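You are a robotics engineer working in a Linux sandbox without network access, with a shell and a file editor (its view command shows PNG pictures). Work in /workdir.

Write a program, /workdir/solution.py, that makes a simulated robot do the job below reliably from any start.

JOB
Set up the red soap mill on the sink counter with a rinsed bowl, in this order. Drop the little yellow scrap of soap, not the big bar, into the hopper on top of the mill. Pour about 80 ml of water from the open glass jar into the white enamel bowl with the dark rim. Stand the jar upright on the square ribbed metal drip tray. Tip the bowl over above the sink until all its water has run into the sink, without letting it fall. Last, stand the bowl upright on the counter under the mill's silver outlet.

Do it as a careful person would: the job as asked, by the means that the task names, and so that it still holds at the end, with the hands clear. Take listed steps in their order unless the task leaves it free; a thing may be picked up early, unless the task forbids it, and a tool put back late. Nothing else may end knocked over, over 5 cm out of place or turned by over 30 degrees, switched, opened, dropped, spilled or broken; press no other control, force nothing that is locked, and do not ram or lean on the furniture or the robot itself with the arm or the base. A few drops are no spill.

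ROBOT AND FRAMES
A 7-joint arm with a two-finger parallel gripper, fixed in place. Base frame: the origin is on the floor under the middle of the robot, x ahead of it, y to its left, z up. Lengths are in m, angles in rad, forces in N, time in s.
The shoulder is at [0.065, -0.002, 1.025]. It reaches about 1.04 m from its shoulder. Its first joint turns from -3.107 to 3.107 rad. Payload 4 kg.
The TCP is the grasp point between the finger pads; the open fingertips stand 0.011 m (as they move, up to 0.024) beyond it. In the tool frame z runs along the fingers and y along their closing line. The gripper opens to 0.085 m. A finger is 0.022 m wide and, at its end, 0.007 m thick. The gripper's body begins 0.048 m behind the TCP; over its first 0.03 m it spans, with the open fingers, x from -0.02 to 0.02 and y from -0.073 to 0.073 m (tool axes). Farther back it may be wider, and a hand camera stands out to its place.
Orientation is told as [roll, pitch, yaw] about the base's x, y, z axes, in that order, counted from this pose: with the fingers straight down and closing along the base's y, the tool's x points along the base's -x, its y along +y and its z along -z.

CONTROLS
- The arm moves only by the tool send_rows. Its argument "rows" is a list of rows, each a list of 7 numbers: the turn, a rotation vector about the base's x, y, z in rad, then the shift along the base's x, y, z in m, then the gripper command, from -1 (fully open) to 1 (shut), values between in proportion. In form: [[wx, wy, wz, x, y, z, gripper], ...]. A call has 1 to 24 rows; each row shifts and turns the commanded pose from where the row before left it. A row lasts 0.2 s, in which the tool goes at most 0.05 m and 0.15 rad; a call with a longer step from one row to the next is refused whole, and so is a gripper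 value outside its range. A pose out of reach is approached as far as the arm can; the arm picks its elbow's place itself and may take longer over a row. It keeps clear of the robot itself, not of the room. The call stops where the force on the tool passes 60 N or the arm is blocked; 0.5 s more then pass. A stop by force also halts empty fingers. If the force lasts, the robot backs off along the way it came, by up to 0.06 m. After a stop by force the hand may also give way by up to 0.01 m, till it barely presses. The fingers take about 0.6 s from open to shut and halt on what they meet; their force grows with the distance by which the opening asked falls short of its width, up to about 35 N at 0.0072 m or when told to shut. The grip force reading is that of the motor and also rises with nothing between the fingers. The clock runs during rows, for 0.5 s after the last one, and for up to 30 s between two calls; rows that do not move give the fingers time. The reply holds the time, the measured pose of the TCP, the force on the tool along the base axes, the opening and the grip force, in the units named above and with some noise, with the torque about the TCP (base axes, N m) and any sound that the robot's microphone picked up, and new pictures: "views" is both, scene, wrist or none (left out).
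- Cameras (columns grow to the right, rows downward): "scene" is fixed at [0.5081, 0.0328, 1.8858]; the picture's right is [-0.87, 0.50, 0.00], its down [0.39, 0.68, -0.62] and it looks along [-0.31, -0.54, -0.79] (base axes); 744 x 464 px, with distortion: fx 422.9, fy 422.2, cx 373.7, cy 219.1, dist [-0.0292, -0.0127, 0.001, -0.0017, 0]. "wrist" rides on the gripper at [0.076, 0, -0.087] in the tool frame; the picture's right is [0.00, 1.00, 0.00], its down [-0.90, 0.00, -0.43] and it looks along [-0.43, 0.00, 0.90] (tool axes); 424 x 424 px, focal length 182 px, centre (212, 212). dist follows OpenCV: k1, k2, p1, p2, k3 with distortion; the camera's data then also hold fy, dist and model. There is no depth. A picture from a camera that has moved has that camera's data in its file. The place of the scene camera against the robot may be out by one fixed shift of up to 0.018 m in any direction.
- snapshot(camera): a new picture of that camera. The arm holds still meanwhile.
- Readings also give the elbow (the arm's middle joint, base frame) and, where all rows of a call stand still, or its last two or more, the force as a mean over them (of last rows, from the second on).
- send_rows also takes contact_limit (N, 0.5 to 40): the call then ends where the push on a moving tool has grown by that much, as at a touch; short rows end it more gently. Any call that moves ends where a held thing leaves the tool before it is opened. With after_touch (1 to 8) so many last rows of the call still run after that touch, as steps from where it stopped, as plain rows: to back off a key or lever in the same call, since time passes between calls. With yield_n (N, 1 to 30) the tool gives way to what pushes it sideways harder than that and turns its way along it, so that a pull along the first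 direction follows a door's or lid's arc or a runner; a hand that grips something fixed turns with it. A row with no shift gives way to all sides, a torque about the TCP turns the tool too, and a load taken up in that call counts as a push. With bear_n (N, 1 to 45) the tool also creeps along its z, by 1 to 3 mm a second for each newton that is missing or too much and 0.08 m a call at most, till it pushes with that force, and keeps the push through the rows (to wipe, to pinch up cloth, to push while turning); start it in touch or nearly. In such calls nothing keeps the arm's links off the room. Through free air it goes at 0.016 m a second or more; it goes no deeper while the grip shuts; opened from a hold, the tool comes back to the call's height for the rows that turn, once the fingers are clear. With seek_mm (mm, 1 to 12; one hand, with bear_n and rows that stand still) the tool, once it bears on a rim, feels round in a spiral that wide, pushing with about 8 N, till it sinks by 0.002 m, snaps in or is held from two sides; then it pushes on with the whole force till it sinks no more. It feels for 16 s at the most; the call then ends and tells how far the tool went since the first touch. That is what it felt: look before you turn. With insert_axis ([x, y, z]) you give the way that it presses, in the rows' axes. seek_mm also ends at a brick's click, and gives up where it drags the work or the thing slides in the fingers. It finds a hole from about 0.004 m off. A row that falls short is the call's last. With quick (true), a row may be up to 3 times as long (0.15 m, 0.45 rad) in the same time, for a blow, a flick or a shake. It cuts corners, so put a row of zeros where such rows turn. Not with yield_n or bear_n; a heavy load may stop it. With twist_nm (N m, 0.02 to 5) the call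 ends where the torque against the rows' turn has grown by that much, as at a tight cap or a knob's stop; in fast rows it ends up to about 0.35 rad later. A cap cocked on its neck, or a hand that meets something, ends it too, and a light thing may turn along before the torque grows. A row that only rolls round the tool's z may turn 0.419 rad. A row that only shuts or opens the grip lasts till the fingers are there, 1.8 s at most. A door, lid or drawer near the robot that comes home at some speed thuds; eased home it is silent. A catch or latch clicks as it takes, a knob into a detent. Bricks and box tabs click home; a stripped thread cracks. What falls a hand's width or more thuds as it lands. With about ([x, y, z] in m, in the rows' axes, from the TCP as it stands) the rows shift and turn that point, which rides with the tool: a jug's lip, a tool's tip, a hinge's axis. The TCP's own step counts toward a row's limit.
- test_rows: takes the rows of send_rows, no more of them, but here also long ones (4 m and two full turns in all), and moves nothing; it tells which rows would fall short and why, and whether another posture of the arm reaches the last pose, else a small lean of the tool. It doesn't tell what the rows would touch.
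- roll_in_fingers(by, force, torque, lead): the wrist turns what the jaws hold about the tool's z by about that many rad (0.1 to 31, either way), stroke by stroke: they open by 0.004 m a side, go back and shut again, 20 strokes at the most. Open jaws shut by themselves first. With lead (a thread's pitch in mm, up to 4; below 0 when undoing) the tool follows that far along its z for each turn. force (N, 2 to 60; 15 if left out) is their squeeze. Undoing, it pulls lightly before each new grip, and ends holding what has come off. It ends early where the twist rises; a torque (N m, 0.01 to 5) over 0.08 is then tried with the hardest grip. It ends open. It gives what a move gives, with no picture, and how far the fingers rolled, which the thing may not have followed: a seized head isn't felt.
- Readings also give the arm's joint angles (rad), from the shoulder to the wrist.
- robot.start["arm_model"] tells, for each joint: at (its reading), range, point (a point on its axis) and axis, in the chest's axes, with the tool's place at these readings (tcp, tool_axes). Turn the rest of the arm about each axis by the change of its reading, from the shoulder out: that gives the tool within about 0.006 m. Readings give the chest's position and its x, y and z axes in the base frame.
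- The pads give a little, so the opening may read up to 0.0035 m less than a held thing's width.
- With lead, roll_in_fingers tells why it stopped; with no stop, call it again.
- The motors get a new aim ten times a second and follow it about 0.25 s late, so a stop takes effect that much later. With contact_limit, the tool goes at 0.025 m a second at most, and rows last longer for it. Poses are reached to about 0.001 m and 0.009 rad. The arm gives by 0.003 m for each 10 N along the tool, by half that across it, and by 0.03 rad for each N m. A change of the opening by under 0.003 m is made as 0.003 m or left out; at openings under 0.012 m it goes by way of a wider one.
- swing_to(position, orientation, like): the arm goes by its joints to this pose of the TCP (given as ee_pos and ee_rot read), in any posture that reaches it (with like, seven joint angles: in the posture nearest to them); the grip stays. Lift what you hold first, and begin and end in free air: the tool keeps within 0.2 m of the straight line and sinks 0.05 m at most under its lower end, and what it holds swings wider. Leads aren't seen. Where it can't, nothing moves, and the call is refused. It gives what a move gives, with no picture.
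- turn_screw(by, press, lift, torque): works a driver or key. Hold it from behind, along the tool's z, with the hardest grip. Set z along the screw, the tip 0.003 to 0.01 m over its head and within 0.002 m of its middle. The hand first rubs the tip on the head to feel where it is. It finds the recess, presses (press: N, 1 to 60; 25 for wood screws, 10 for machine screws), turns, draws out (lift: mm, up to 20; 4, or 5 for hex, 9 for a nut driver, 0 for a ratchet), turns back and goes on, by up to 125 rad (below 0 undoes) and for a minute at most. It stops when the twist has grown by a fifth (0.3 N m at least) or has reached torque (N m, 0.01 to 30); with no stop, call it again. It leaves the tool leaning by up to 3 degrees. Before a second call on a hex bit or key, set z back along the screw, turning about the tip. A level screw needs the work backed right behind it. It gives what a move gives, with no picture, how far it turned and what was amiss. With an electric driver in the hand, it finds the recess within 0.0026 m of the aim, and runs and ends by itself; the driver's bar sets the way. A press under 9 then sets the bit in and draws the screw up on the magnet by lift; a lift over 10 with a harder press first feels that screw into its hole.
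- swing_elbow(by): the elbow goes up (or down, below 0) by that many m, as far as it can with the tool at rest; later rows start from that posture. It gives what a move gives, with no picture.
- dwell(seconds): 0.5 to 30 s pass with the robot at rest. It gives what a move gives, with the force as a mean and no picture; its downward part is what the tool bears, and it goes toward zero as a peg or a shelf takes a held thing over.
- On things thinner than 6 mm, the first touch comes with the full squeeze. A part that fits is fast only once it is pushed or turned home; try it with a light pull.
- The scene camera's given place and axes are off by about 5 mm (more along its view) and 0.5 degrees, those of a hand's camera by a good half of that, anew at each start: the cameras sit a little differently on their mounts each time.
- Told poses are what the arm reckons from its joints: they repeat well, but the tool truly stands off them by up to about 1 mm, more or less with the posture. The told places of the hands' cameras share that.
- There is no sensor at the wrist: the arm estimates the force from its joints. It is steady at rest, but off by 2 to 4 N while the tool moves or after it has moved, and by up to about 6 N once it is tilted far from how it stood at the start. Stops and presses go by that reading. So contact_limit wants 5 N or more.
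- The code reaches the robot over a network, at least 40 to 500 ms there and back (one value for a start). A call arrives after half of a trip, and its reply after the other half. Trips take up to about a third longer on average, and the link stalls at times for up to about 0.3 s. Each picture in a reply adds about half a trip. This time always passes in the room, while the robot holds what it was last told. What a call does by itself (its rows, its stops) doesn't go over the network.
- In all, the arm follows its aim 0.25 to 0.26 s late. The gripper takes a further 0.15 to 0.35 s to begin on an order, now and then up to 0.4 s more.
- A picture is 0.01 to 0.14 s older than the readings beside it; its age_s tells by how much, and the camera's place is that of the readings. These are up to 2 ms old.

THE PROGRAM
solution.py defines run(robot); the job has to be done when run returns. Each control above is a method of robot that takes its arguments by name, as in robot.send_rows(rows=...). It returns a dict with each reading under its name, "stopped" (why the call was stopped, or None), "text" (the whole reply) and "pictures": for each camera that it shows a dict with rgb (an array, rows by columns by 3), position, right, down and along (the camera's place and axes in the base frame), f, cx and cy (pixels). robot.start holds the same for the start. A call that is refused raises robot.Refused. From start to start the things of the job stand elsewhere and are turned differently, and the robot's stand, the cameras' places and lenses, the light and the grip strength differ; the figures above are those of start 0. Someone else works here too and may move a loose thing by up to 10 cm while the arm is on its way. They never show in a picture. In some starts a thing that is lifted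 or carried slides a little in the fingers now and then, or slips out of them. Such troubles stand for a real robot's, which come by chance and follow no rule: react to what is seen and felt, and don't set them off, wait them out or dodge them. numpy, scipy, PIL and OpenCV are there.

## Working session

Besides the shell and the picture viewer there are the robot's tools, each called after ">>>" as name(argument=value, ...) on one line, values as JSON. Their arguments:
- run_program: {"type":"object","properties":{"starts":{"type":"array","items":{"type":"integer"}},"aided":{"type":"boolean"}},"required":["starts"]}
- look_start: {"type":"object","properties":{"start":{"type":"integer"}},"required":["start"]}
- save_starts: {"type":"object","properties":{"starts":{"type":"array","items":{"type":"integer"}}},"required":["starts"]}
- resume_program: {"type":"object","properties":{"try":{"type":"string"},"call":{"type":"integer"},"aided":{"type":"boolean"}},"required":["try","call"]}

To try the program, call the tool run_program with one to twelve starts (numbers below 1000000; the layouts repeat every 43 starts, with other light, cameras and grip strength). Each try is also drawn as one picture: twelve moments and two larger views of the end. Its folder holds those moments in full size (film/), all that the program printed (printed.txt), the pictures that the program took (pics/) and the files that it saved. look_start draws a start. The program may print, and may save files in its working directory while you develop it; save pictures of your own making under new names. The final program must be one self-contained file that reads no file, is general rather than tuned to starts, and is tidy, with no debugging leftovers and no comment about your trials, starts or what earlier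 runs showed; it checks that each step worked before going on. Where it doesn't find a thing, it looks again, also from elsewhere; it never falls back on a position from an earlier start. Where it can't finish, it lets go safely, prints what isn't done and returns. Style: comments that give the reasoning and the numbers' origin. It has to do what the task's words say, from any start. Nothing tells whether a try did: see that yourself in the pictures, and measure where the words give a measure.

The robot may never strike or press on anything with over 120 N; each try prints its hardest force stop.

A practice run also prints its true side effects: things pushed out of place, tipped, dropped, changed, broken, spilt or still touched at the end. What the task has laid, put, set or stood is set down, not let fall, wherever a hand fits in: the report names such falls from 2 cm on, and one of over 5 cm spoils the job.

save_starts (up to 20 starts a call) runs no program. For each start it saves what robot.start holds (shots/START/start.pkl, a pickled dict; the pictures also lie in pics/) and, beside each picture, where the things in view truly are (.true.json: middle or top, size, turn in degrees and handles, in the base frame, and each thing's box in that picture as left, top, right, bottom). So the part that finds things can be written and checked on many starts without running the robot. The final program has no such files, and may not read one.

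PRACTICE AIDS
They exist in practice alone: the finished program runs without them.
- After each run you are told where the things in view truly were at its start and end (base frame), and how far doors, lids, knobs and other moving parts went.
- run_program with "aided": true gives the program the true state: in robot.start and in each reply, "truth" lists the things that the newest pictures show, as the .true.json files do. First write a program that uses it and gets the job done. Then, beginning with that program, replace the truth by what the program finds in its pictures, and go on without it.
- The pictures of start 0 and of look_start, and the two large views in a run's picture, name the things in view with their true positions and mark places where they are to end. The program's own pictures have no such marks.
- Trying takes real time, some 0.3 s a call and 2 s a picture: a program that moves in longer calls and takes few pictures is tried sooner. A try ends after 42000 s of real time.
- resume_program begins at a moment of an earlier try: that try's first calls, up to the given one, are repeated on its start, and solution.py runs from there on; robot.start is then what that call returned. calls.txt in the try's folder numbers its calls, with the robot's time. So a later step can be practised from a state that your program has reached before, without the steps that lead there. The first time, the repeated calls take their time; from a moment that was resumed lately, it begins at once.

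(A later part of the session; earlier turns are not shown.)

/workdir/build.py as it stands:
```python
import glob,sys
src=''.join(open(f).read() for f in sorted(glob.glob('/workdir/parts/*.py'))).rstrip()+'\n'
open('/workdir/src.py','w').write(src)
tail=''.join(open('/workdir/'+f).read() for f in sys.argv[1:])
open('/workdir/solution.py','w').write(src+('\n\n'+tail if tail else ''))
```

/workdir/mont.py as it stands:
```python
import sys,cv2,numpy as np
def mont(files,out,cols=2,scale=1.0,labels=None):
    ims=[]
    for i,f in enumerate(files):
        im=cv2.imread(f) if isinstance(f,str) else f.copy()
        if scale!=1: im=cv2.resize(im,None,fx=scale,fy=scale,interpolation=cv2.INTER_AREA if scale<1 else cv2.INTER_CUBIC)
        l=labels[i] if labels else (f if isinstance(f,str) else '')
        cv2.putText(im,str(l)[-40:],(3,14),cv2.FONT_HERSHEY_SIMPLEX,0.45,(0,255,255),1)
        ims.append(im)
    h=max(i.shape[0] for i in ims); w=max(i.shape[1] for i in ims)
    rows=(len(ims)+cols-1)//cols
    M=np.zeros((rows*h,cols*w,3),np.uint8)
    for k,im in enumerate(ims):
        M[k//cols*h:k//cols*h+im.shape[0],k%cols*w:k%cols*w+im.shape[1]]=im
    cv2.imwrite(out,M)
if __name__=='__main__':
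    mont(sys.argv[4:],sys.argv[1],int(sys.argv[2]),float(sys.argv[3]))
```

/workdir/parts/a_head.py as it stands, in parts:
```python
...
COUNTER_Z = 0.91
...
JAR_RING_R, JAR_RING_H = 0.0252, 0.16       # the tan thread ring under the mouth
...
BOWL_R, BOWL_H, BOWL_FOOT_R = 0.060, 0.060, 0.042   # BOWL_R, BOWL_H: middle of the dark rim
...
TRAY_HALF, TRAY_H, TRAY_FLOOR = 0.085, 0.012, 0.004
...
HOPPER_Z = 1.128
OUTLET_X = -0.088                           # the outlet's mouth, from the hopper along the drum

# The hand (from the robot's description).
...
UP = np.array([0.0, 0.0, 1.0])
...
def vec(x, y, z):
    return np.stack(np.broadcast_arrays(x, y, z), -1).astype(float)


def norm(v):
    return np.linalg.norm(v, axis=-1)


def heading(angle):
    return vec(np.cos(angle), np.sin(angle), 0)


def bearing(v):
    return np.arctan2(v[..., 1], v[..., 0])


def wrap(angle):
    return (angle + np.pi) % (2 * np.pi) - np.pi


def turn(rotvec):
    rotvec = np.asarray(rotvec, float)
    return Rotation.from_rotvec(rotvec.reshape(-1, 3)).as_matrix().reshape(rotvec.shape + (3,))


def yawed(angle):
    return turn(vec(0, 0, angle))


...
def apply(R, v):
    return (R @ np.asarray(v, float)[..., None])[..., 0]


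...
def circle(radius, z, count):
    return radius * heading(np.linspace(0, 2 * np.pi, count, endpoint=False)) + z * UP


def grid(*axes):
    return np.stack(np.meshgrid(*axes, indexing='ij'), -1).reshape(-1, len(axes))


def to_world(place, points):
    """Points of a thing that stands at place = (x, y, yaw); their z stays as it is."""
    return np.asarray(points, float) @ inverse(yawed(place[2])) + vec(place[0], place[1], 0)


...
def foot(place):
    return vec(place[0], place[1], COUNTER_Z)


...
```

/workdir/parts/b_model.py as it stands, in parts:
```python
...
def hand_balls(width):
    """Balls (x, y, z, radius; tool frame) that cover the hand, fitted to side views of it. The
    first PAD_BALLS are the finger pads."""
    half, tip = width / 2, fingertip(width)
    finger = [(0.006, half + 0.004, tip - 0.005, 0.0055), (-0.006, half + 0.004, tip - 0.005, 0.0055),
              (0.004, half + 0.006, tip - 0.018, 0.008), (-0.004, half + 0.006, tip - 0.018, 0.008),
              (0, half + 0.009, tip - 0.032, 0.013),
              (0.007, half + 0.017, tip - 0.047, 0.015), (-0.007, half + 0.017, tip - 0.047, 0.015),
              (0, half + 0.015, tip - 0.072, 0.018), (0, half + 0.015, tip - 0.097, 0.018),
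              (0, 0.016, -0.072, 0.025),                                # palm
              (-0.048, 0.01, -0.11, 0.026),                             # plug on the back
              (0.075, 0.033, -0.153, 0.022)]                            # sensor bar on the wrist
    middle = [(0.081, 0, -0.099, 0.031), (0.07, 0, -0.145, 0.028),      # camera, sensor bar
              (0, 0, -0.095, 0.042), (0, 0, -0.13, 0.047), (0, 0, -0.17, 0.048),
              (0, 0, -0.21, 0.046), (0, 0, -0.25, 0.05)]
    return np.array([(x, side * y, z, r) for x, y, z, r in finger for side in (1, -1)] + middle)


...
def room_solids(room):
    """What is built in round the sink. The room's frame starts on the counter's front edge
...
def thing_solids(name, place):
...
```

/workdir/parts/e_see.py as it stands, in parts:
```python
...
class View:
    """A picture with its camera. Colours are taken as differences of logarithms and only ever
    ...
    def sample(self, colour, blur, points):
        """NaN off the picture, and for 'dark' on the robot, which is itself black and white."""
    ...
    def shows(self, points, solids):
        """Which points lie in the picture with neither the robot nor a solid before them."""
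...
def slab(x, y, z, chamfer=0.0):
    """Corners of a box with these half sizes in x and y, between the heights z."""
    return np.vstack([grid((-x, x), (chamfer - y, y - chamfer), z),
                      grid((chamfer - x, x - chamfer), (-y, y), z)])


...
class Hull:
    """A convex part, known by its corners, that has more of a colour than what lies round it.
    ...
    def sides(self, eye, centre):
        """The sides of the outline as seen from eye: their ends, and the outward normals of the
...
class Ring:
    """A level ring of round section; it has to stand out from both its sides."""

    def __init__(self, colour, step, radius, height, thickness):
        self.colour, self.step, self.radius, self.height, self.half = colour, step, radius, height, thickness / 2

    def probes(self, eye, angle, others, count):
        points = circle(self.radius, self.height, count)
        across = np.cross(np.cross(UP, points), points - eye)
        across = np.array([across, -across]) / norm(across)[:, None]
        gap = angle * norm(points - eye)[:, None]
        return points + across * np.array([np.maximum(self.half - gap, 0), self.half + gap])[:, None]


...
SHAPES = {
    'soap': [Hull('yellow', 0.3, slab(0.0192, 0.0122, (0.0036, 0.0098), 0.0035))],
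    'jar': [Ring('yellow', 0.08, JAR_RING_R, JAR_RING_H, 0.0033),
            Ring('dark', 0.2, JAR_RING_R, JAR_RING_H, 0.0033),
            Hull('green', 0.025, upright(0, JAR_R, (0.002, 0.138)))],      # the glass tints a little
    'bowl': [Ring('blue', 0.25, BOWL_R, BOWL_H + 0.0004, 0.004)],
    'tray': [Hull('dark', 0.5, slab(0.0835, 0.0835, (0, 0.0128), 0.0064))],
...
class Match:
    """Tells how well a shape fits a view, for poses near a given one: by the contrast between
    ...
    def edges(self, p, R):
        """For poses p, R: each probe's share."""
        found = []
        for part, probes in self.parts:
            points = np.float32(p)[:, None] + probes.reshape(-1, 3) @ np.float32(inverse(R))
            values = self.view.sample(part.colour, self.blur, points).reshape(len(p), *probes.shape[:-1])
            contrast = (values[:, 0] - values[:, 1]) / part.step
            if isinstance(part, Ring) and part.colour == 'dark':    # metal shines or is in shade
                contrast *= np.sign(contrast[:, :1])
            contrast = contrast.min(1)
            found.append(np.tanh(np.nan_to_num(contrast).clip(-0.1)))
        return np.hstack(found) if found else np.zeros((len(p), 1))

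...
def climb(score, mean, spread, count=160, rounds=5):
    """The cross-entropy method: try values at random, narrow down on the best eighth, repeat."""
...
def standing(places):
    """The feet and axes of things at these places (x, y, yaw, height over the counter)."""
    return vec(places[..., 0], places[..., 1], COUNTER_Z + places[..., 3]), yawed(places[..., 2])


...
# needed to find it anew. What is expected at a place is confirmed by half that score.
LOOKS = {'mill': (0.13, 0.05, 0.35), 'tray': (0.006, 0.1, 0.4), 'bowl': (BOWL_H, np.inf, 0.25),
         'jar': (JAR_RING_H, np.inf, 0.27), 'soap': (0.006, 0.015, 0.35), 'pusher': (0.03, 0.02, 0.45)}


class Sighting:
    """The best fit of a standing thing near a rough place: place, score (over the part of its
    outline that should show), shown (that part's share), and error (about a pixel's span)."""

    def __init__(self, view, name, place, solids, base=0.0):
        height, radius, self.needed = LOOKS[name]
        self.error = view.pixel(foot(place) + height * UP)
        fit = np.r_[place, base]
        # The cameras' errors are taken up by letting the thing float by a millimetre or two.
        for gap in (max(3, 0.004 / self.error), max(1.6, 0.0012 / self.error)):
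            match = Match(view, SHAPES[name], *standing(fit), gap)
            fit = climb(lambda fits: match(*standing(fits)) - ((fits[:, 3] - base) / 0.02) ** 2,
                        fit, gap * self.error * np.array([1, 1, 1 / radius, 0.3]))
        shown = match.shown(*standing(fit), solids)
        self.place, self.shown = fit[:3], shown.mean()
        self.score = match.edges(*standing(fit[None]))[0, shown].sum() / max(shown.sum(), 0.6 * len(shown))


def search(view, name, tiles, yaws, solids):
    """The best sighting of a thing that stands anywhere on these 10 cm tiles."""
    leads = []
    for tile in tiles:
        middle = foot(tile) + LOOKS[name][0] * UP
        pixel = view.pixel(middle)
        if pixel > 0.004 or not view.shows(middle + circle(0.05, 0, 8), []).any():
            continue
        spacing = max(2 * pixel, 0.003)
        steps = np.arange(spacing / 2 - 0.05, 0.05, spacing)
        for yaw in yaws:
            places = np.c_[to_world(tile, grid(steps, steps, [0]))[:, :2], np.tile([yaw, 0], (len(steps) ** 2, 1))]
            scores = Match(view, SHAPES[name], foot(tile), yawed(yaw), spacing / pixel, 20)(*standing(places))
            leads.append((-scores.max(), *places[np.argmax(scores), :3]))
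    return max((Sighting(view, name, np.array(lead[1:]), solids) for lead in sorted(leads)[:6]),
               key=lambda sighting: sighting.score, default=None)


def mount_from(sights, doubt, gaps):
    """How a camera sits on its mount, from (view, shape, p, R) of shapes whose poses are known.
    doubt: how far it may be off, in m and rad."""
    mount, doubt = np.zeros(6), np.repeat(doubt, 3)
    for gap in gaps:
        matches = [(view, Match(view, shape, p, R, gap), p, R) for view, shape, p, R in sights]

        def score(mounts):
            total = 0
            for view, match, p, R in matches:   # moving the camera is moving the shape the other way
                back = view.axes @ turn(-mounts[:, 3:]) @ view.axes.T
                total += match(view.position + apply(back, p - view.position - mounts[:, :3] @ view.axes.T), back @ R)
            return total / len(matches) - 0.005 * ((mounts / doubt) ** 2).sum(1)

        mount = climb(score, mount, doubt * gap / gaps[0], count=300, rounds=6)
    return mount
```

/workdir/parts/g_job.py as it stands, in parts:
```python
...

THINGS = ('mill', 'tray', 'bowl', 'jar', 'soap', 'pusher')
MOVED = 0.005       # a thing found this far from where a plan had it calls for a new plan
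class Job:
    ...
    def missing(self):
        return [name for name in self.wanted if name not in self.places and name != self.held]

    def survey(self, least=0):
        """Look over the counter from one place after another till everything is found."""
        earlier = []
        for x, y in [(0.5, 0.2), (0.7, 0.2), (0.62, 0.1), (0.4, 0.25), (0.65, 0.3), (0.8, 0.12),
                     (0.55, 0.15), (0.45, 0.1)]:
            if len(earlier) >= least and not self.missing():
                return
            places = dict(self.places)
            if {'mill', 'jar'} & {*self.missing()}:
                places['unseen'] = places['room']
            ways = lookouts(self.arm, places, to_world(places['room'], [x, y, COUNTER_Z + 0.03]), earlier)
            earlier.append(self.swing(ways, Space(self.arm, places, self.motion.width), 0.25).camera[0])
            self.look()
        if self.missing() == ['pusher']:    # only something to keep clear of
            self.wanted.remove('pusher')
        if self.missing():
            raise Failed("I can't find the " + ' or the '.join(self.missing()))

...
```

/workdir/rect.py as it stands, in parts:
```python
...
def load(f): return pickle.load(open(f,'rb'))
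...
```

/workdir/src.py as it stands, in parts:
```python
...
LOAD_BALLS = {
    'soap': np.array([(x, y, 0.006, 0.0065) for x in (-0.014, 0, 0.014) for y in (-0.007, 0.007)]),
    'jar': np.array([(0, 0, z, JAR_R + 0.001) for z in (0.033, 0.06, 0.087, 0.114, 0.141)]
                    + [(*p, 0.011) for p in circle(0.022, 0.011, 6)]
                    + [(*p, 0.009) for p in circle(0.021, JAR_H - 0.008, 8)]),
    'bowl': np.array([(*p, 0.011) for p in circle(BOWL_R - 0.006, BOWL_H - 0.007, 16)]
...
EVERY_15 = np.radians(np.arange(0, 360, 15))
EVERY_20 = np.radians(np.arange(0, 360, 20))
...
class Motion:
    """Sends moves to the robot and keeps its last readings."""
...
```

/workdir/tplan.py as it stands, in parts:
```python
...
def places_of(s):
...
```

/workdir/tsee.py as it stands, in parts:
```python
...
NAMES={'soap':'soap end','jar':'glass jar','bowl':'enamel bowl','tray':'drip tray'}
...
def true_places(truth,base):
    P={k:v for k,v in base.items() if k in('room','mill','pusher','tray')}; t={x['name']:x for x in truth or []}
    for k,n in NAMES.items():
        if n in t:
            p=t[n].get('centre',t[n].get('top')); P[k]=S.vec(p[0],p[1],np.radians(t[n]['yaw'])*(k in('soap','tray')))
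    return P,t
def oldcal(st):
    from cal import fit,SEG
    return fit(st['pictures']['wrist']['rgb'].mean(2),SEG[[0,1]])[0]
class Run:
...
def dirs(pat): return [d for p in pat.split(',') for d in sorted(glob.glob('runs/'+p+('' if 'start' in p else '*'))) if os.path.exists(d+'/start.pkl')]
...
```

View /workdir/v/a.png

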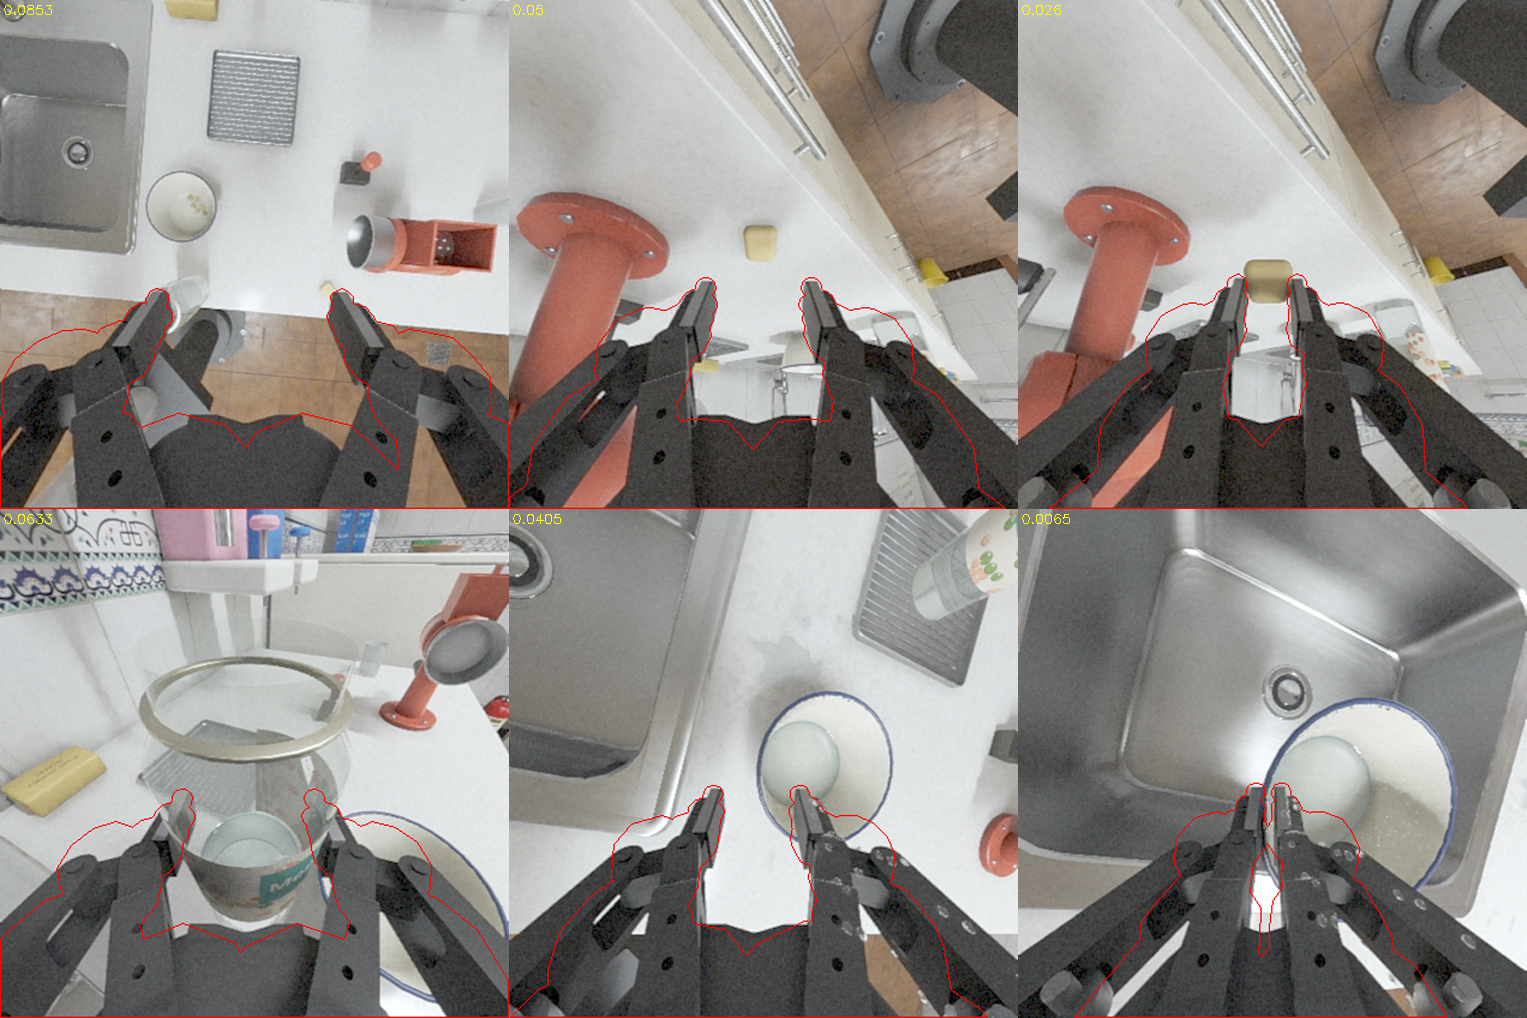

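```bash
cd /workdir && export OMP_NUM_THREADS=1 OPENBLAS_NUM_THREADS=1 && git init -q . 2>/dev/null; mv parts/g_job.py parts/h_job.py && python3 - <<'E'
def edit(f,*pairs):
    s=open(f).read()
    for a,b in pairs:
        assert s.count(a)==1,(f,a,s.count(a)); s=s.replace(a,b)
    open(f,'w').write(s)
edit('parts/b_model.py',("              (0, half + 0.015, tip - 0.072, 0.018), (0, half + 0.015, tip - 0.097, 0.018),\n",
"              (0, 0.036 + 0.5 * half, tip - 0.07, 0.018),               # outer links\n              (0, 0.05 + 0.18 * half, tip - 0.092, 0.018),\n"))
s=open('parts/e_see.py').read()
a=s.index("class Sighting:"); b=s.index("def search(")
s=s[:a]+'''class Sighting:
    """The best fit of a standing thing near a rough place: place, score (over the part of its
    outline that should show) and error (how far off it could be and fit nearly as well)."""

    def __init__(self, view, name, place, solids, base=0.0):
        height, radius, self.needed = LOOKS[name]
        pixel = view.pixel(foot(place) + height * UP)
        fit = np.r_[place, base]
        # The cameras' errors are taken up by letting the thing float by a millimetre or two.
        for gap in (max(3, 0.004 / pixel), max(1.6, 0.0012 / pixel)):
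            match = Match(view, SHAPES[name], *standing(fit), gap)
            fit = climb(lambda fits: match(*standing(fits)) - ((fits[:, 3] - base) / 0.02) ** 2,
                        fit, gap * pixel * np.array([1, 1, 1 / radius, 0.3]))
        shown = match.shown(*standing(fit), solids)
        self.place = fit[:3]
        self.score = match.edges(*standing(fit[None]))[0, shown].sum() / max(shown.sum(), 0.6 * len(shown))
        far, angle, z = grid(0.0007 * 1.35 ** np.arange(13), EVERY_20, [-0.0015, 0, 0.0015]).T
        scores = match.edges(*standing(fit + np.c_[far[:, None] * heading(angle), z]))[:, shown].sum(1)
        self.error = far[scores >= 0.8 * scores.max()].max()


'''+s[b:]
open('parts/e_see.py','w').write(s)
edit('parts/e_see.py',
('''    """A level ring of round section; it has to stand out from both its sides."""

    def __init__(self, colour, step, radius, height, thickness):
        self.colour, self.step, self.radius, self.height, self.half = colour, step, radius, height, thickness / 2
''','''    """A level ring of round section. It has to stand out from both its sides; if it is shiny, it
    may do so either way."""

    def __init__(self, colour, step, radius, height, thickness, shiny=False):
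        self.colour, self.step, self.shiny = colour, step, shiny
        self.radius, self.height, self.half = radius, height, thickness / 2
'''),
("""            if isinstance(part, Ring) and part.colour == 'dark':    # metal shines or is in shade
""","""            if isinstance(part, Ring) and part.shiny:
"""),
("Ring('dark', 0.2, JAR_RING_R, JAR_RING_H, 0.0033),","Ring('dark', 0.2, JAR_RING_R, JAR_RING_H, 0.0033, shiny=True),"),
("    'bowl': [Ring('blue', 0.25, BOWL_R, BOWL_H + 0.0004, 0.004)],","    'bowl': [Ring('dark', 0.3, BOWL_R, BOWL_H + 0.0004, 0.004),\n             Ring('blue', 0.08, BOWL_R, BOWL_H + 0.0004, 0.004)],"),
("Hull('yellow', 0.3, slab(0.0192","Hull('yellow', 0.17, slab(0.0192"),
("""    return max((Sighting(view, name, np.array(lead[1:]), solids) for lead in sorted(leads)[:6]),
               key=lambda sighting: sighting.score, default=None)
""","""    sightings = [Sighting(view, name, np.array(lead[1:]), solids) for lead in sorted(leads)[:6]]
    return max((s for s in sightings if s.error < 0.012 and norm(tiles[:, :2] - s.place[:2]).min() < 0.072),
               key=lambda s: s.score, default=None)
"""),
("""LOOKS = {'mill': (0.13, 0.05, 0.35), 'tray': (0.006, 0.1, 0.4), 'bowl': (BOWL_H, np.inf, 0.25),
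         'jar': (JAR_RING_H, np.inf, 0.27), 'soap': (0.006, 0.015, 0.35), 'pusher': (0.03, 0.02, 0.45)}""",
"""LOOKS = {'mill': (0.13, 0.05, 0.35), 'tray': (0.006, 0.1, 0.5), 'bowl': (BOWL_H, np.inf, 0.35),
         'jar': (JAR_RING_H, np.inf, 0.33), 'soap': (0.006, 0.015, 0.6), 'pusher': (0.03, 0.02, 0.55)}"""))
edit('parts/h_job.py',("THINGS = ('mill', 'tray', 'bowl', 'jar', 'soap', 'pusher')","THINGS = ('bowl', 'jar', 'tray', 'pusher', 'soap')"),
("            if {'mill', 'jar'} & {*self.missing()}:","            if 'jar' in self.missing():"))
E
cat > parts/g_eyes.py <<'E'
# ---------------------------------------------------------------------------------- the eyes

class Eyes:
    """Keeps places, where the things stand, up to date from the pictures."""

    def __init__(self, robot, motion):
        self.robot, self.motion = robot, motion
        self.places, self.errors = {}, {}
        self.mounts = {'wrist': np.zeros(6)}
        self.first_looks = []

    def snapshot(self, camera):
        return self.robot.snapshot(camera=camera)['pictures'][camera]

    def view(self, camera, picture=None, load_balls=np.zeros((0, 4))):
        balls = np.vstack([self.motion.arm.balls(self.motion.q, self.motion.width), load_balls])
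        return View(picture or self.snapshot(camera), balls, self.mounts.get(camera, np.zeros(6)))

    def fit_room(self, views, mill, gaps):
        """The mill is screwed to the counter, so it is fitted together with the counter's edges,
        which give the turn far better than it does alone."""
        def poses(mills):
            rooms = np.c_[(mills - apply(yawed(mills[:, 2]), MILL_AT))[:, :2], mills[:, 2:]]
            return {'mill': mills, 'room': rooms}

        for gap in gaps:
            matches = [(name, Match(view, SHAPES[name], foot(place), yawed(place[2]), gap, count))
                       for (name, (place,)), count in zip(poses(mill[None]).items(), (24, 150))
                       for view in views]
            mill = climb(lambda mills: sum(match(foot(poses(mills)[name].T), yawed(mills[:, 2]))
                                           for name, match in matches),
                         mill, gap * np.array([0.002, 0.002, 0.008]), count=300)
        self.places.update({name: places[0] for name, places in poses(mill[None]).items()})

    def find_room(self, pictures):
        """Look for the mill in the reddest places within the arm's reach. Tells whether it is there."""
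        views = [self.view(camera, picture) for camera, picture in pictures.items()]
        tiles = grid(np.arange(-1, 1.01, 0.05), np.arange(-1, 1.01, 0.05), [0])
        tiles = tiles[(norm(tiles) > 0.3) & (norm(tiles) < 1.05)]
        found = []
        for view in views:
            red = np.nan_to_num(view.sample('red', 5, foot(tiles.T) + 0.145 * UP))
            found.append(search(view, 'mill', tiles[np.argsort(-red)[:12]], EVERY_15[::2], []))
        best = max(filter(None, found), key=lambda s: s.score, default=None)
        if best is None or best.score < best.needed:
            return False
        self.fit_room(views, best.place, (12, 6, 3))
        return True

    def calibrate_wrist(self, picture):
        """The open pads tell how the wrist camera sits; its pictures then give the room."""
        motion = self.motion
        self.first_looks.append((picture, motion.p, motion.R, motion.arm.balls(motion.q, motion.width)))
        self.mounts['wrist'] = mount = mount_from(
            [(View(picture, []), SHAPES['pads'], p, R) for picture, p, R, _ in self.first_looks],
            (0.0025, 0.003), (6, 3, 1.5))
        if 'room' in self.places:
            self.fit_room([View(picture, balls, mount) for picture, _, _, balls in self.first_looks],
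                          self.places['mill'], (8, 4, 2, 1.5))

    def look(self, cameras, names, load_balls):
        pictures = {camera: self.snapshot(camera) for camera in cameras
                    if camera == 'wrist' or len(self.first_looks) >= 2}
        if len(self.first_looks) < 3:
            self.calibrate_wrist(pictures['wrist'])
        if 'scene' in pictures and 'scene' not in self.mounts:
            # The scene camera is set right by what the wrist camera has found.
            view = self.view('scene', pictures['scene'])
            self.mounts['scene'] = mount_from(
                [(view, SHAPES[name], foot(place), yawed(place[2])) for name, place in self.places.items()],
                (0.012, 0.008), (8, 4, 2, 1.5))
        views = [self.view(camera, picture, load_balls) for camera, picture in pictures.items()]
        for name in names:
            solids = [solid for other, place in self.places.items() if other != name
                      for solid in (room_solids(place) if other == 'room' else thing_solids(other, place))
                      if solid.name not in ('counter', 'drawers', 'tray')]
            if name not in self.places or not self.confirm(name, views, solids):
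                self.find(name, views, solids)

    def confirm(self, name, views, solids):
        """Check a thing in the sharpest view that should show it. False if it isn't there."""
        place = self.places[name]
        on_tray = name != 'tray' and 'tray' in self.places and norm(place[:2] - self.places['tray'][:2]) < TRAY_HALF
        p, R = standing(np.r_[place, on_tray * TRAY_FLOOR])
        for view in sorted(views, key=lambda view: view.pixel(p)):
            # Seen at less than 20 degrees, things hide each other and their distance is unsure.
            if ((view.position - p)[2] > 0.34 * norm(view.position - p)
                    and Match(view, SHAPES[name], p, R, 2).shown(p, R, solids).mean() > 0.55):
                seen = Sighting(view, name, place, solids, on_tray * TRAY_FLOOR)
                moved = norm(seen.place[:2] - place[:2]) > seen.error + self.errors[name] + 0.002
                if seen.score < seen.needed * (1 if moved else 0.55):
                    return False
                if moved or seen.error <= self.errors[name]:
                    self.note(name, seen.place, seen.error)
                break
        return True

    def find(self, name, views, solids):
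        """Search the counter between the sink and its right end, short of the ledge with the big bar."""
        room = self.places['room']
        tiles = to_world(room, grid(np.arange(0.3, 1, 0.1), np.arange(0.05, 0.5 if name == 'tray' else 0.4, 0.1),
                                    [0])) + [0, 0, room[2]]
        yaws = room[2] + np.radians({'soap': [0, 45, 90, 135], 'pusher': [0, 45, 90, 135],
                                     'tray': [0, 22, 45, 67]}.get(name, [0]))
        self.places.pop(name, None)
        for view in views:
            seen = search(view, name, tiles, yaws, solids)
            if seen and seen.score > seen.needed:
                return self.note(name, seen.place, seen.error)

    def note(self, name, place, error):
        self.places[name], self.errors[name] = place, error

    def in_hand(self, view, name, hold_p, hold_R):
        """How the load lies in the hand, or None if it isn't seen there. Between flat pads it can
        mostly slide along them and turn about their closing line."""
        p, R = self.motion.p, self.motion.R
        doubt = np.array([0.008, 0.002, 0.008, 0.05 if name == 'bowl' else 0.005, 0.15, 0.005])

        def holds(slips):
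            spin = turn(slips[..., 3:])
            return slips[..., :3] + apply(spin, hold_p), spin @ hold_R

        def poses(slips):
            at, axes = holds(slips)
            return p + at @ R.T, R @ axes

        slip = np.zeros(6)
        pixel = view.pixel(p + R @ (hold_p + LOOKS[name][0] * hold_R[:, 2]))
        for gap, share, count in ((0.004, 1, 1500), (0.002, 0.25, 300), (0.0008, 0.1, 300)):
            match = Match(view, SHAPES[name], *poses(slip), max(gap / pixel, 1.6))
            slip = climb(lambda slips: match(*poses(slips)) - 0.004 * ((slips / doubt) ** 2).sum(1),
                         slip, share * doubt, count)
        shown = match.shown(*poses(slip), [])
        self.last = match.edges(*poses(slip[None]))[0, shown].sum() / max(shown.sum(), 0.4 * len(shown))
        return holds(slip) if self.last > 0.7 * LOOKS[name][2] else None


E
python3 - <<'E'
s=open('/workdir/parts/a_head.py').read()
s=s.replace("OUTLET_X = -0.088                           # the outlet's mouth, from the hopper along the drum\n","OUTLET_X = -0.088                           # just before the outlet's mouth, from the hopper\nMILL_AT = np.array([0.72, 0.15, 0])         # the hopper in the room's frame (see room_solids)\n")
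open('/workdir/parts/a_head.py','w').write(s)
E
python3 build.py dev_aided.py dev_log.py
cat > troom.py <<'E'
from tsee import *
from tplan import places_of
from multiprocessing import Pool
class Rb: pass
def one(n):
    r=Rb(); r.start=pickle.load(open(f'shots/{n}/start.pkl','rb')); e=S.Eyes(r,S.Motion(r)); t=time.time(); e.calibrate_wrist(r.start['pictures']['wrist'])
    sc=[]; o=S.search
    def spy(*a):
        x=o(*a); sc.append(x and round(float(x.score),2)); return x
    S.search=spy; ok=e.find_room(r.start['pictures']); S.search=o; P=places_of(n)
    d=e.places['mill']-P['mill'] if ok else np.zeros(3)
    return '%d %s %s mm %.0f deg %.1f t %.0f'%(n,ok,sc,S.norm(d[:2])*1000,np.degrees(S.wrap(d[2])),time.time()-t)
with Pool(2) as p: print(' | '.join(p.map(one,range(60))))
E
time python3 troom.py
```

```text
0 True [0.71, 0.18] mm 10 deg 0.6 t 2 | 1 True [0.71, 0.17] mm 19 deg 0.6 t 2 | 2 True [0.66, 0.63] mm 5 deg -0.1 t 2 | 3 True [0.73, 0.15] mm 16 deg -0.1 t 1 | 4 True [0.71, 0.18] mm 4 deg -0.1 t 2 | 5 True [0.59, 0.1] mm 20 deg 0.4 t 2 | 6 True [0.7, 0.75] mm 8 deg -0.3 t 2 | 7 True [0.7, 0.48] mm 28 deg -0.1 t 2 | 8 True [0.71, 0.15] mm 24 deg 1.0 t 2 | 9 True [0.6, 0.24] mm 20 deg 1.3 t 2 | 10 True [0.79, 0.16] mm 15 deg 0.5 t 2 | 11 True [0.76, 0.08] mm 4 deg 0.4 t 2 | 12 True [0.61, 0.12] mm 12 deg 0.5 t 2 | 13 True [0.75, 0.2] mm 8 deg 0.4 t 2 | 14 True [0.76, 0.24] mm 15 deg -1.0 t 1 | 15 True [0.81, 0.23] mm 17 deg 0.1 t 2 | 16 True [0.68, 0.18] mm 6 deg 0.3 t 2 | 17 True [0.71, None] mm 11 deg 0.5 t 1 | 18 True [0.65, None] mm 4 deg -0.1 t 2 | 19 True [0.69, 0.23] mm 13 deg -0.3 t 2 | 20 True [0.68, 0.63] mm 20 deg -0.3 t 2 | 21 True [0.63, 0.13] mm 7 deg 0.6 t 2 | 22 True [0.76, 0.17] mm 10 deg -0.2 t 2 | 23 True [None, 0.82] mm 4 deg -0.2 t 2 | 24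 True [0.64, 0.15] mm 11 deg -0.4 t 2 | 25 True [0.68, 0.13] mm 13 deg 0.8 t 1 | 26 True [0.72, 0.11] mm 9 deg 0.6 t 1 | 27 True [0.71, 0.11] mm 10 deg 0.0 t 2 | 28 False [None, 0.0] mm 0 deg 0.0 t 1 | 29 True [0.71, 0.66] mm 7 deg 0.0 t 2 | 30 True [0.75, 0.18] mm 19 deg -0.2 t 2 | 31 True [0.74, 0.07] mm 13 deg -0.6 t 1 | 32 True [0.57, 0.12] mm 53 deg -179.1 t 2 | 33 True [0.71, 0.07] mm 4 deg -0.2 t 2 | 34 True [0.77, 0.08] mm 4 deg -0.0 t 1 | 35 True [0.72, 0.72] mm 6 deg 0.2 t 2 | 36 True [0.79, 0.05] mm 6 deg -0.2 t 2 | 37 True [0.77, 0.22] mm 3 deg 0.7 t 2 | 38 True [0.76, 0.15] mm 30 deg -0.1 t 2 | 39 True [0.78, 0.77] mm 4 deg 0.2 t 2 | 40 True [0.68, 0.08] mm 18 deg -0.1 t 2 | 41 True [0.74, 0.18] mm 5 deg 0.6 t 2 | 42 True [0.78, 0.2] mm 12 deg 0.6 t 2 | 43 True [0.74, 0.19] mm 14 deg -0.3 t 2 | 44 True [0.67, 0.15] mm 24 deg -2.1 t 2 | 45 True [0.61, 0.63] mm 7 deg -0.0 t 2 | 46 True [0.72, 0.07] mm 8 deg 0.5 t 1 | 47 True [0.71, None] mm 14 deg -0.5 t 2 | 48 True [0.61, 0.17] mm 4 deg -0.2 t 2 | 49 True [0.72, 0.76] mm 7 deg -0.4 t 2 | 50 True [0.67, 0.49] mm 4 deg 0.2 t 2 | 51 True [0.73, 0.17] mm 8 deg 0.5 t 2 | 52 True [0.67, 0.17] mm 11 deg -0.0 t 2 | 53 True [0.7, 0.82] mm 14 deg 0.1 t 2 | 54 True [0.73, 0.09] mm 5 deg 0.3 t 2 | 55 True [0.75, None] mm 4 deg 0.4 t 1 | 56 True [0.64, 0.15] mm 22 deg -0.4 t 2 | 57 True [0.63, 0.24] mm 11 deg 0.1 t 2 | 58 True [0.76, 0.24] mm 6 deg -0.0 t 2 | 59 True [0.54, 0.02] mm 13 deg -0.1 t 2
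real	0m58.289s
user	1m47.473s
sys	0m0.739s
```

```bash
cd /workdir && python3 mont.py v/a.png 3 0.8 shots/28/pics/*scene.png shots/32/pics/*scene.png shots/23/pics/*scene.png shots/28/pics/*wrist.png shots/32/pics/*wrist.png shots/59/pics/*scene.png
```

```text
(no output)
```

View /workdir/v/a.png

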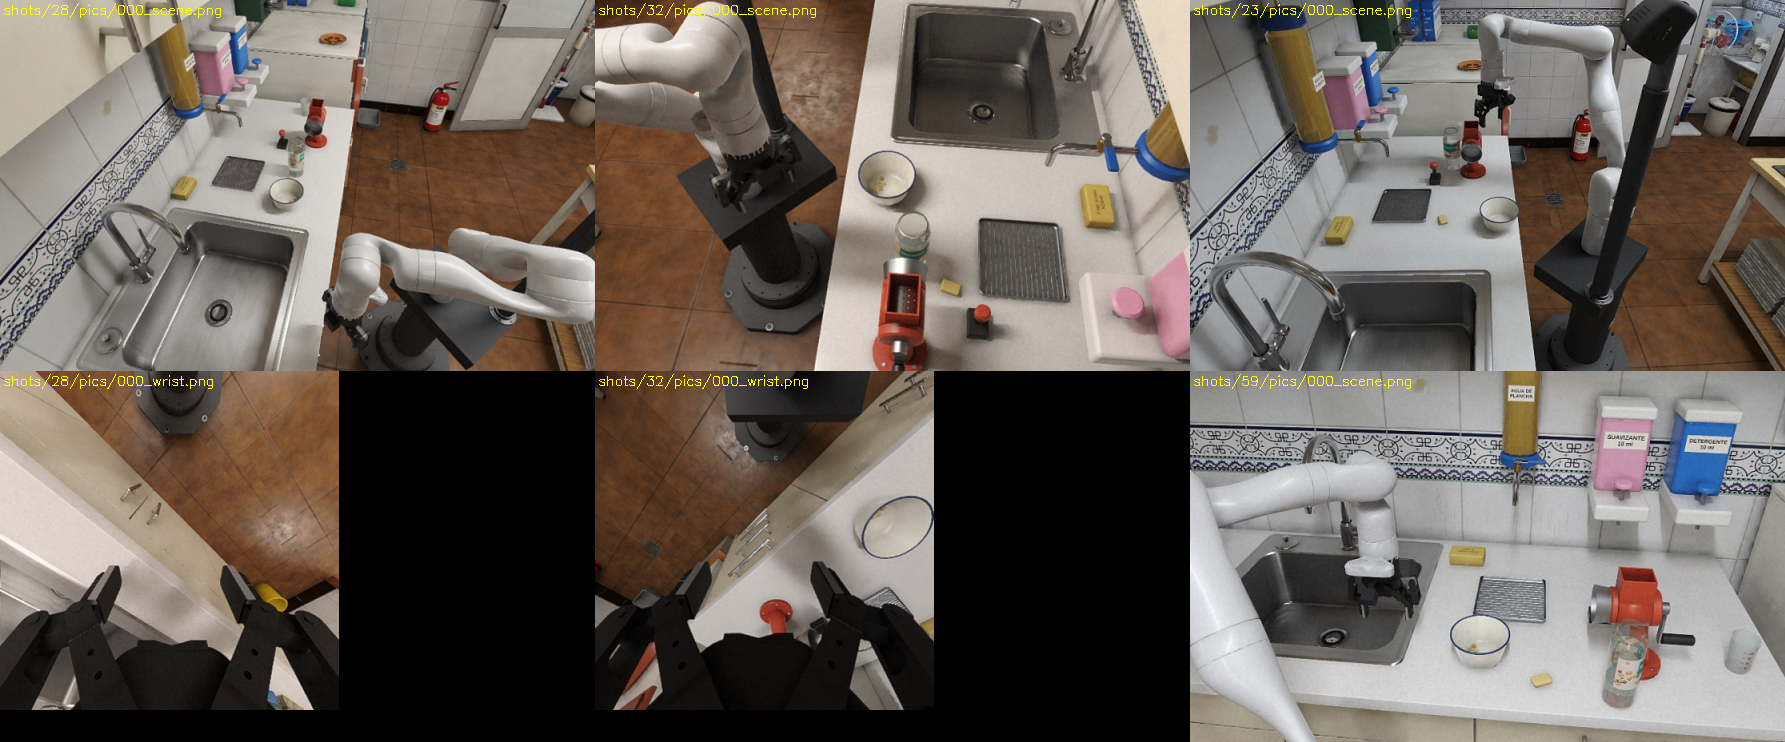

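```bash
cd /workdir && export OMP_NUM_THREADS=1 OPENBLAS_NUM_THREADS=1 && cat > ed.py <<'E'
def edit(f,*pairs):
    s=open(f).read()
    for a,b in pairs:
        assert s.count(a)==1,(f,a,s.count(a)); s=s.replace(a,b)
    open(f,'w').write(s)
def between(f,a,b,new):
    s=open(f).read(); assert s.count(a)==1,(f,a,s.count(a)); i=s.index(a); j=s.index(b,i+1) if b else len(s); open(f,'w').write(s[:i]+new+s[j:])
E
python3 - <<'E'
from ed import *
between('parts/e_see.py','def search(','def mount_from(','''def leads(view, name, tiles, turns):
    """Rough places where a thing may stand on these 10 cm tiles, turned by one of turns against
    its tile: the six likeliest."""
    found = []
    for tile in tiles:
        middle = foot(tile) + LOOKS[name][0] * UP
        if not view.shows(middle + circle(0.05, 0, 8), []).any():
            continue
        spacing = max(2 * view.pixel(middle), 0.003)
        steps = np.arange(spacing / 2 - 0.05, 0.05, spacing)
        feet = to_world(tile, grid(steps, steps, [COUNTER_Z]))
        for yaw in tile[2] + np.radians(turns):
            match = Match(view, SHAPES[name], foot(tile), yawed(yaw), spacing / view.pixel(middle), 20)
            scores = match(feet, yawed([yaw]))
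            found.append((-scores.max(), *feet[np.argmax(scores), :2], yaw))
    return [np.array(lead[1:]) for lead in sorted(found)[:6]]


''')
edit('parts/a_head.py',("    return vec(place[0], place[1], COUNTER_Z)","    return vec(place[..., 0], place[..., 1], COUNTER_Z)"))
between('parts/g_eyes.py','    def fit_room(','    def calibrate_wrist(','''    def find_room(self, pictures):
        """Look for the mill in the reddest places within the arm's reach. Tells whether it is there."""
        views = [self.view(camera, picture) for camera, picture in pictures.items()]
        tiles = grid(np.arange(-1, 1.01, 0.03), np.arange(-1, 1.01, 0.03), [0])
        tiles = tiles[(norm(tiles) > 0.3) & (norm(tiles) < 1.05)]
        tiles[:, 2] = bearing(tiles)
        fits = []
        for view in views:
            red = np.nan_to_num(view.sample('red', 3, foot(tiles) + 0.18 * UP))
            # The robot stands before the counter, which rules out half of the turns.
            fits += [fit_room(views, lead, (12, 6, 3))
                     for lead in leads(view, 'mill', tiles[np.argsort(-red)[:25]], range(-150, 0, 20))]
        self.score, places = max(fits, key=lambda fit: fit[0], default=(0, None))
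        if self.score > LOOKS['mill'][2]:
            self.places.update(places)
        return 'room' in self.places

''')
edit('parts/g_eyes.py',('''            self.fit_room([View(picture, balls, mount) for picture, _, _, balls in self.first_looks],
                          self.places['mill'], (8, 4, 2, 1.5))
''','''            views = [View(picture, balls, mount) for picture, _, _, balls in self.first_looks]
            self.places.update(fit_room(views, self.places['mill'], (8, 4, 2, 1.5))[1])
'''),
('''        yaws = room[2] + np.radians({'soap': [0, 45, 90, 135], 'pusher': [0, 45, 90, 135],
                                     'tray': [0, 22, 45, 67]}.get(name, [0]))
''','''        turns = {'soap': range(0, 180, 45), 'pusher': range(0, 180, 45), 'tray': range(0, 90, 15)}.get(name, [0])
'''),
('''            seen = search(view, name, tiles, yaws, solids)
            if seen and seen.score > seen.needed:
                return self.note(name, seen.place, seen.error)
''','''            sightings = [Sighting(view, name, lead, solids) for lead in leads(view, name, tiles, turns)]
            for seen in sorted(sightings, key=lambda seen: -seen.score):
                if (seen.score > seen.needed and seen.error < 0.009
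                        and norm(tiles[:, :2] - seen.place[:2]).min() < 0.072):
                    return self.note(name, seen.place, seen.error)
'''))
edit('parts/e_see.py',('def mount_from(','''def fit_room(views, mill, gaps):
    """The mill is screwed to the counter, so it is fitted together with the counter's edges, which
    give its turn far better than it does alone. Returns the score and both places."""
    def places(mills):
        return {'mill': mills, 'room': mills - apply(yawed(mills[..., 2]), MILL_AT)}

    def score(mills):
        at = places(mills)
        return sum(match(foot(at[name]), yawed(mills[:, 2])) for name, match in matches)

    for gap in gaps:
        matches = [(name, Match(view, SHAPES[name], foot(place), yawed(place[2]), gap, count))
                   for (name, place), count in zip(places(mill).items(), (24, 150)) for view in views]
        mill = climb(score, mill, gap * np.array([0.002, 0.002, 0.01]), count=250)
    return score(mill[None])[0], places(mill)


def mount_from('''))
E
python3 build.py dev_aided.py dev_log.py
cat > troom.py <<'E'
from tsee import *
from tplan import places_of
from multiprocessing import Pool
class Rb: pass
def one(n):
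    r=Rb(); r.start=pickle.load(open(f'shots/{n}/start.pkl','rb')); e=S.Eyes(r,S.Motion(r)); t=time.time(); e.calibrate_wrist(r.start['pictures']['wrist'])
    P=places_of(n); bad=[0]; o=S.fit_room
    def spy(*a):
        x=o(*a)
        if S.norm(x[1]['mill'][:2]-P['mill'][:2])>0.06 or abs(S.wrap(x[1]['mill'][2]-P['mill'][2]))>0.07: bad.append(x[0])
        return x
    S.fit_room=spy; ok=e.find_room(r.start['pictures']); S.fit_room=o
    d=e.places['mill']-P['mill'] if ok else np.zeros(3)
    return '%d %.2f/%.2f %.0fmm %.1f t%.0f'%(n,e.score,max(bad),S.norm(d[:2])*1000,np.degrees(S.wrap(d[2])),time.time()-t)
with Pool(2) as p: print(' | '.join(p.map(one,range(60))))
E
time python3 troom.py
```

```text
0 1.37/0.23 10mm 0.6 t4 | 1 1.22/0.21 19mm 0.6 t4 | 2 1.73/0.00 5mm -0.1 t4 | 3 1.33/0.00 16mm -0.1 t2 | 4 1.68/0.36 4mm -0.1 t4 | 5 1.01/0.00 20mm 0.4 t2 | 6 1.43/0.00 8mm -0.3 t4 | 7 1.43/0.00 28mm -0.2 t4 | 8 1.35/0.30 24mm 1.0 t4 | 9 1.14/0.23 20mm 1.3 t4 | 10 1.52/0.00 15mm 0.5 t4 | 11 1.37/0.00 4mm 0.4 t2 | 12 1.30/0.00 12mm 0.5 t2 | 13 1.64/0.22 8mm 0.4 t4 | 14 1.55/0.29 15mm -1.0 t4 | 15 1.59/0.20 17mm 0.1 t4 | 16 1.49/0.30 6mm 0.3 t4 | 17 1.60/0.00 11mm 0.5 t4 | 18 1.33/0.31 4mm -0.0 t4 | 19 1.28/0.19 13mm -0.3 t4 | 20 1.65/0.42 20mm -0.3 t4 | 21 1.41/0.37 7mm 0.6 t5 | 22 1.63/0.58 11mm -0.3 t4 | 23 2.23/0.00 4mm -0.1 t4 | 24 1.44/0.27 11mm -0.4 t5 | 25 1.52/0.00 13mm 0.8 t2 | 26 1.35/0.00 9mm 0.6 t2 | 27 1.54/0.27 10mm 0.0 t4 | 28 1.28/0.00 23mm -0.5 t2 | 29 1.69/0.49 7mm 0.0 t4 | 30 1.37/0.21 20mm -0.2 t4 | 31 1.36/0.00 13mm -0.6 t2 | 32 1.73/0.27 13mm 0.2 t4 | 33 1.65/0.16 4mm -0.2 t4 | 34 1.46/0.00 4mm -0.0 t2 | 35 1.80/0.00 6mm 0.2 t4 | 36 1.47/0.23 6mm -0.1 t4 | 37 1.60/0.21 3mm 0.7 t4 | 38 1.42/0.26 30mm -0.1 t4 | 39 1.86/0.34 3mm 0.2 t3 | 40 1.49/0.42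 18mm -0.1 t4 | 41 1.48/0.28 5mm 0.6 t4 | 42 1.64/0.32 13mm 0.6 t4 | 43 1.38/0.31 14mm -0.5 t4 | 44 1.26/0.25 24mm -2.1 t4 | 45 1.40/0.39 7mm -0.0 t4 | 46 1.42/0.00 7mm 0.5 t2 | 47 1.59/0.42 15mm -0.5 t4 | 48 1.34/0.35 4mm -0.2 t4 | 49 1.87/0.00 6mm -0.4 t4 | 50 1.81/0.37 4mm 0.2 t4 | 51 1.43/0.40 8mm 0.5 t4 | 52 1.35/0.21 11mm -0.0 t4 | 53 1.77/0.40 13mm 0.1 t4 | 54 1.33/0.00 5mm 0.3 t2 | 55 1.52/0.00 4mm 0.3 t2 | 56 1.33/0.35 22mm -0.4 t4 | 57 1.48/0.29 10mm 0.1 t4 | 58 1.59/0.24 6mm 0.0 t3 | 59 0.99/0.00 13mm -0.1 t2
real	1m51.135s
user	3m31.585s
sys	0m0.574s
```

```bash
cd /workdir && export OMP_NUM_THREADS=1 OPENBLAS_NUM_THREADS=1
python3 - <<'E'
from ed import *
edit('parts/e_see.py',("'mill': (0.13, 0.05, 0.35)","'mill': (0.13, 0.05, 0.7)"))
E
python3 build.py dev_aided.py dev_log.py
cat > treplay.py <<'E'
from tsee import *
import sys
from multiprocessing import Pool
class Rb:
    def snapshot(s,camera): return {'pictures':{camera:s.pics[camera]}}
def one(d):
    R=Run(d); r=Rb(); r.start=R.st; m=S.Motion(r); e=S.Eyes(r,m); e.calibrate_wrist(R.st['pictures']['wrist']); e.find_room(R.st['pictures'])
    wanted=list(S.THINGS); P=dict(R.base); out=[]; errs={}; hs={}; held=None; t0=time.process_time()
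    for i,v in enumerate(R.V):
        if v['cam']!='wrist': continue
        m.note(v['reading']); r.pics={'wrist':v}; tr=list(v['truth'])
        if i+1<len(R.V) and R.V[i+1]['cam']=='scene': r.pics['scene']=R.V[i+1]; tr+=R.V[i+1]['truth']
        Q,t=true_places(tr,{}); P.update(Q)
        if v['held']: e.places.pop(v['held'],None)
        elif held in('jar','bowl'): e.note(held,v['places'][held],0.003)
        elif held: wanted.remove('soap')
        held=v['held']
        if 'check_hold' in v['who']:
            h=e.in_hand(e.view('wrist'),held,*v['hold']); x=t.get(NAMES[held])
            if h is None: out.append('%d %s NOT IN HAND %.2f'%(i,held,e.last))
            elif x:
                c=m.p+m.R@(h[0]+h[1][:,2]*{'soap':0.006,'jar':0.0865,'bowl':0.0305}[held]); tl=np.degrees(np.arccos(min(1,(m.R@h[1])[2,2])))
                hs.setdefault(held,[]).append((e.last,S.norm(c-x['centre'])*1000,abs(tl-x['tilt'])))
        elif 'look>' in v['who'] or 'still' in v['who']:
            B=np.zeros((0,4)); before=dict(e.places)
            if held: L=S.LOAD_BALLS[held]; B=np.c_[m.p+(v['hold'][0]+L[:,:3]@v['hold'][1].T)@m.R.T,L[:,3]]
            e.look(list(r.pics),[n for n in wanted if n!=held],B)
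            for n in wanted+['mill']:
                if n==held: continue
                if n not in e.places:
                    if i>0: out.append('%d %s missing'%(i,n))
                    continue
                d_=S.norm(e.places[n][:2]-P[n][:2])*1000
                if i>0: errs.setdefault(n,[]).append(d_)
                if n in before and i>2 and S.norm(before[n][:2]-e.places[n][:2])>0.005: out.append('%d %s moved %.0f err %.0f'%(i,n,1000*S.norm(before[n][:2]-e.places[n][:2]),d_))
                if n=='soap' and 'pick>look' in v['who']: errs.setdefault('syaw',[]).append(abs(np.degrees(S.wrap(2*(e.places[n][2]-P[n][2]))/2)))
    return '%s %.0fs '%(d[5:],time.process_time()-t0)+' '.join('%s %.1f'%(k,max(x)) for k,x in errs.items())+' | '+' '.join('%s s%.2f %.1fmm %.1fd'%(k,np.min(x,0)[0],*np.max(x,0)[1:]) for k,x in hs.items())+' | '+'; '.join(out)
if __name__=='__main__':
    with Pool(2) as p:
        for o in p.imap(one,dirs(sys.argv[1])): print(o,flush=True)
E
time python3 treplay.py 009,010,011
```

```text
009_start0 9s bowl 3.3 jar 1.4 tray 5.9 pusher 3.0 soap 3.3 mill 0.7 syaw 0.2 | soap s0.72 6.8mm 7.3d jar s0.51 2.6mm 0.5d bowl s0.72 3.2mm 2.3d | multiprocessing.pool.RemoteTraceback: 
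"""
Traceback (most recent call last):
  File "/workdir/treplay.py", line 16, in one
    elif held: wanted.remove('soap')
               ~~~~~~~~~~~~~^^^^^^^^
ValueError: list.remove(x): x not in list
"""

The above exception was the direct cause of the following exception:

Traceback (most recent call last):
  File "/workdir/treplay.py", line 40, in <module>
    for o in p.imap(one,dirs(sys.argv[1])): print(o,flush=True)
             ~~~~~~^^^^^^^^^^^^^^^^^^^^^^^
ValueError: list.remove(x): x not in list

real	0m13.108s
user	0m24.962s
sys	0m0.525s
```

```bash
cd /workdir && export OMP_NUM_THREADS=1 OPENBLAS_NUM_THREADS=1 && sed -i "s/        elif held: wanted.remove('soap')/        elif held and 'hopper' in v['who']: wanted.remove('soap')/" treplay.py && time python3 treplay.py 010,011
```

```text
010_start1 10s bowl 1.2 jar 1.4 tray 2.1 pusher 1.3 soap 2.5 mill 0.5 syaw 0.3 | soap s0.47 139.7mm 23.3d jar s0.40 10.0mm 7.2d bowl s0.68 1.3mm 1.1d | 6 soap missing
010_start12 12s bowl 1.2 jar 1.0 tray 2.9 pusher 0.2 soap 1.9 mill 1.0 syaw 0.2 | soap s0.85 2.4mm 0.5d jar s0.51 2.2mm 0.7d bowl s0.72 1.2mm 2.4d | 31 jar missing; 33 jar missing; 36 jar missing; 40 jar missing; 42 jar missingmultiprocessing.pool.RemoteTraceback: 
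"""
Traceback (most recent call last):
  File "/workdir/treplay.py", line 27, in one
    e.look(list(r.pics),[n for n in wanted if n!=held],B)
    ~~~~~~^^^^^^^^^^^^^^^^^^^^^^^^^^^^^^^^^^^^^^^^^^^^^^^
  File "/workdir/src.py", line 1338, in look
    self.find(name, views, solids)
    ~~~~~~~~~^^^^^^^^^^^^^^^^^^^^^
  File "/workdir/src.py", line 1366, in find
    sightings = [Sighting(view, name, lead, solids) for lead in leads(view, name, tiles, turns)]
                 ~~~~~~~~^^^^^^^^^^^^^^^^^^^^^^^^^^
  File "/workdir/src.py", line 1141, in __init__
    self.error = far[scores >= 0.8 * scores.max()].max()
                 ~~~~~~~~~~~~~~~~~~~~~~~~~~~~~~~~~~~~~^^
ValueError: zero-size array to reduction operation maximum which has no identity
"""

The above exception was the direct cause of the following exception:

Traceback (most recent call last):
  File "/workdir/treplay.py", line 40, in <module>
    for o in p.imap(one,dirs(sys.argv[1])): print(o,flush=True)
             ~~~~~~^^^^^^^^^^^^^^^^^^^^^^^
ValueError: zero-size array to reduction operation maximum which has no identity

real	0m20.375s
user	0m39.290s
sys	0m0.754s
```

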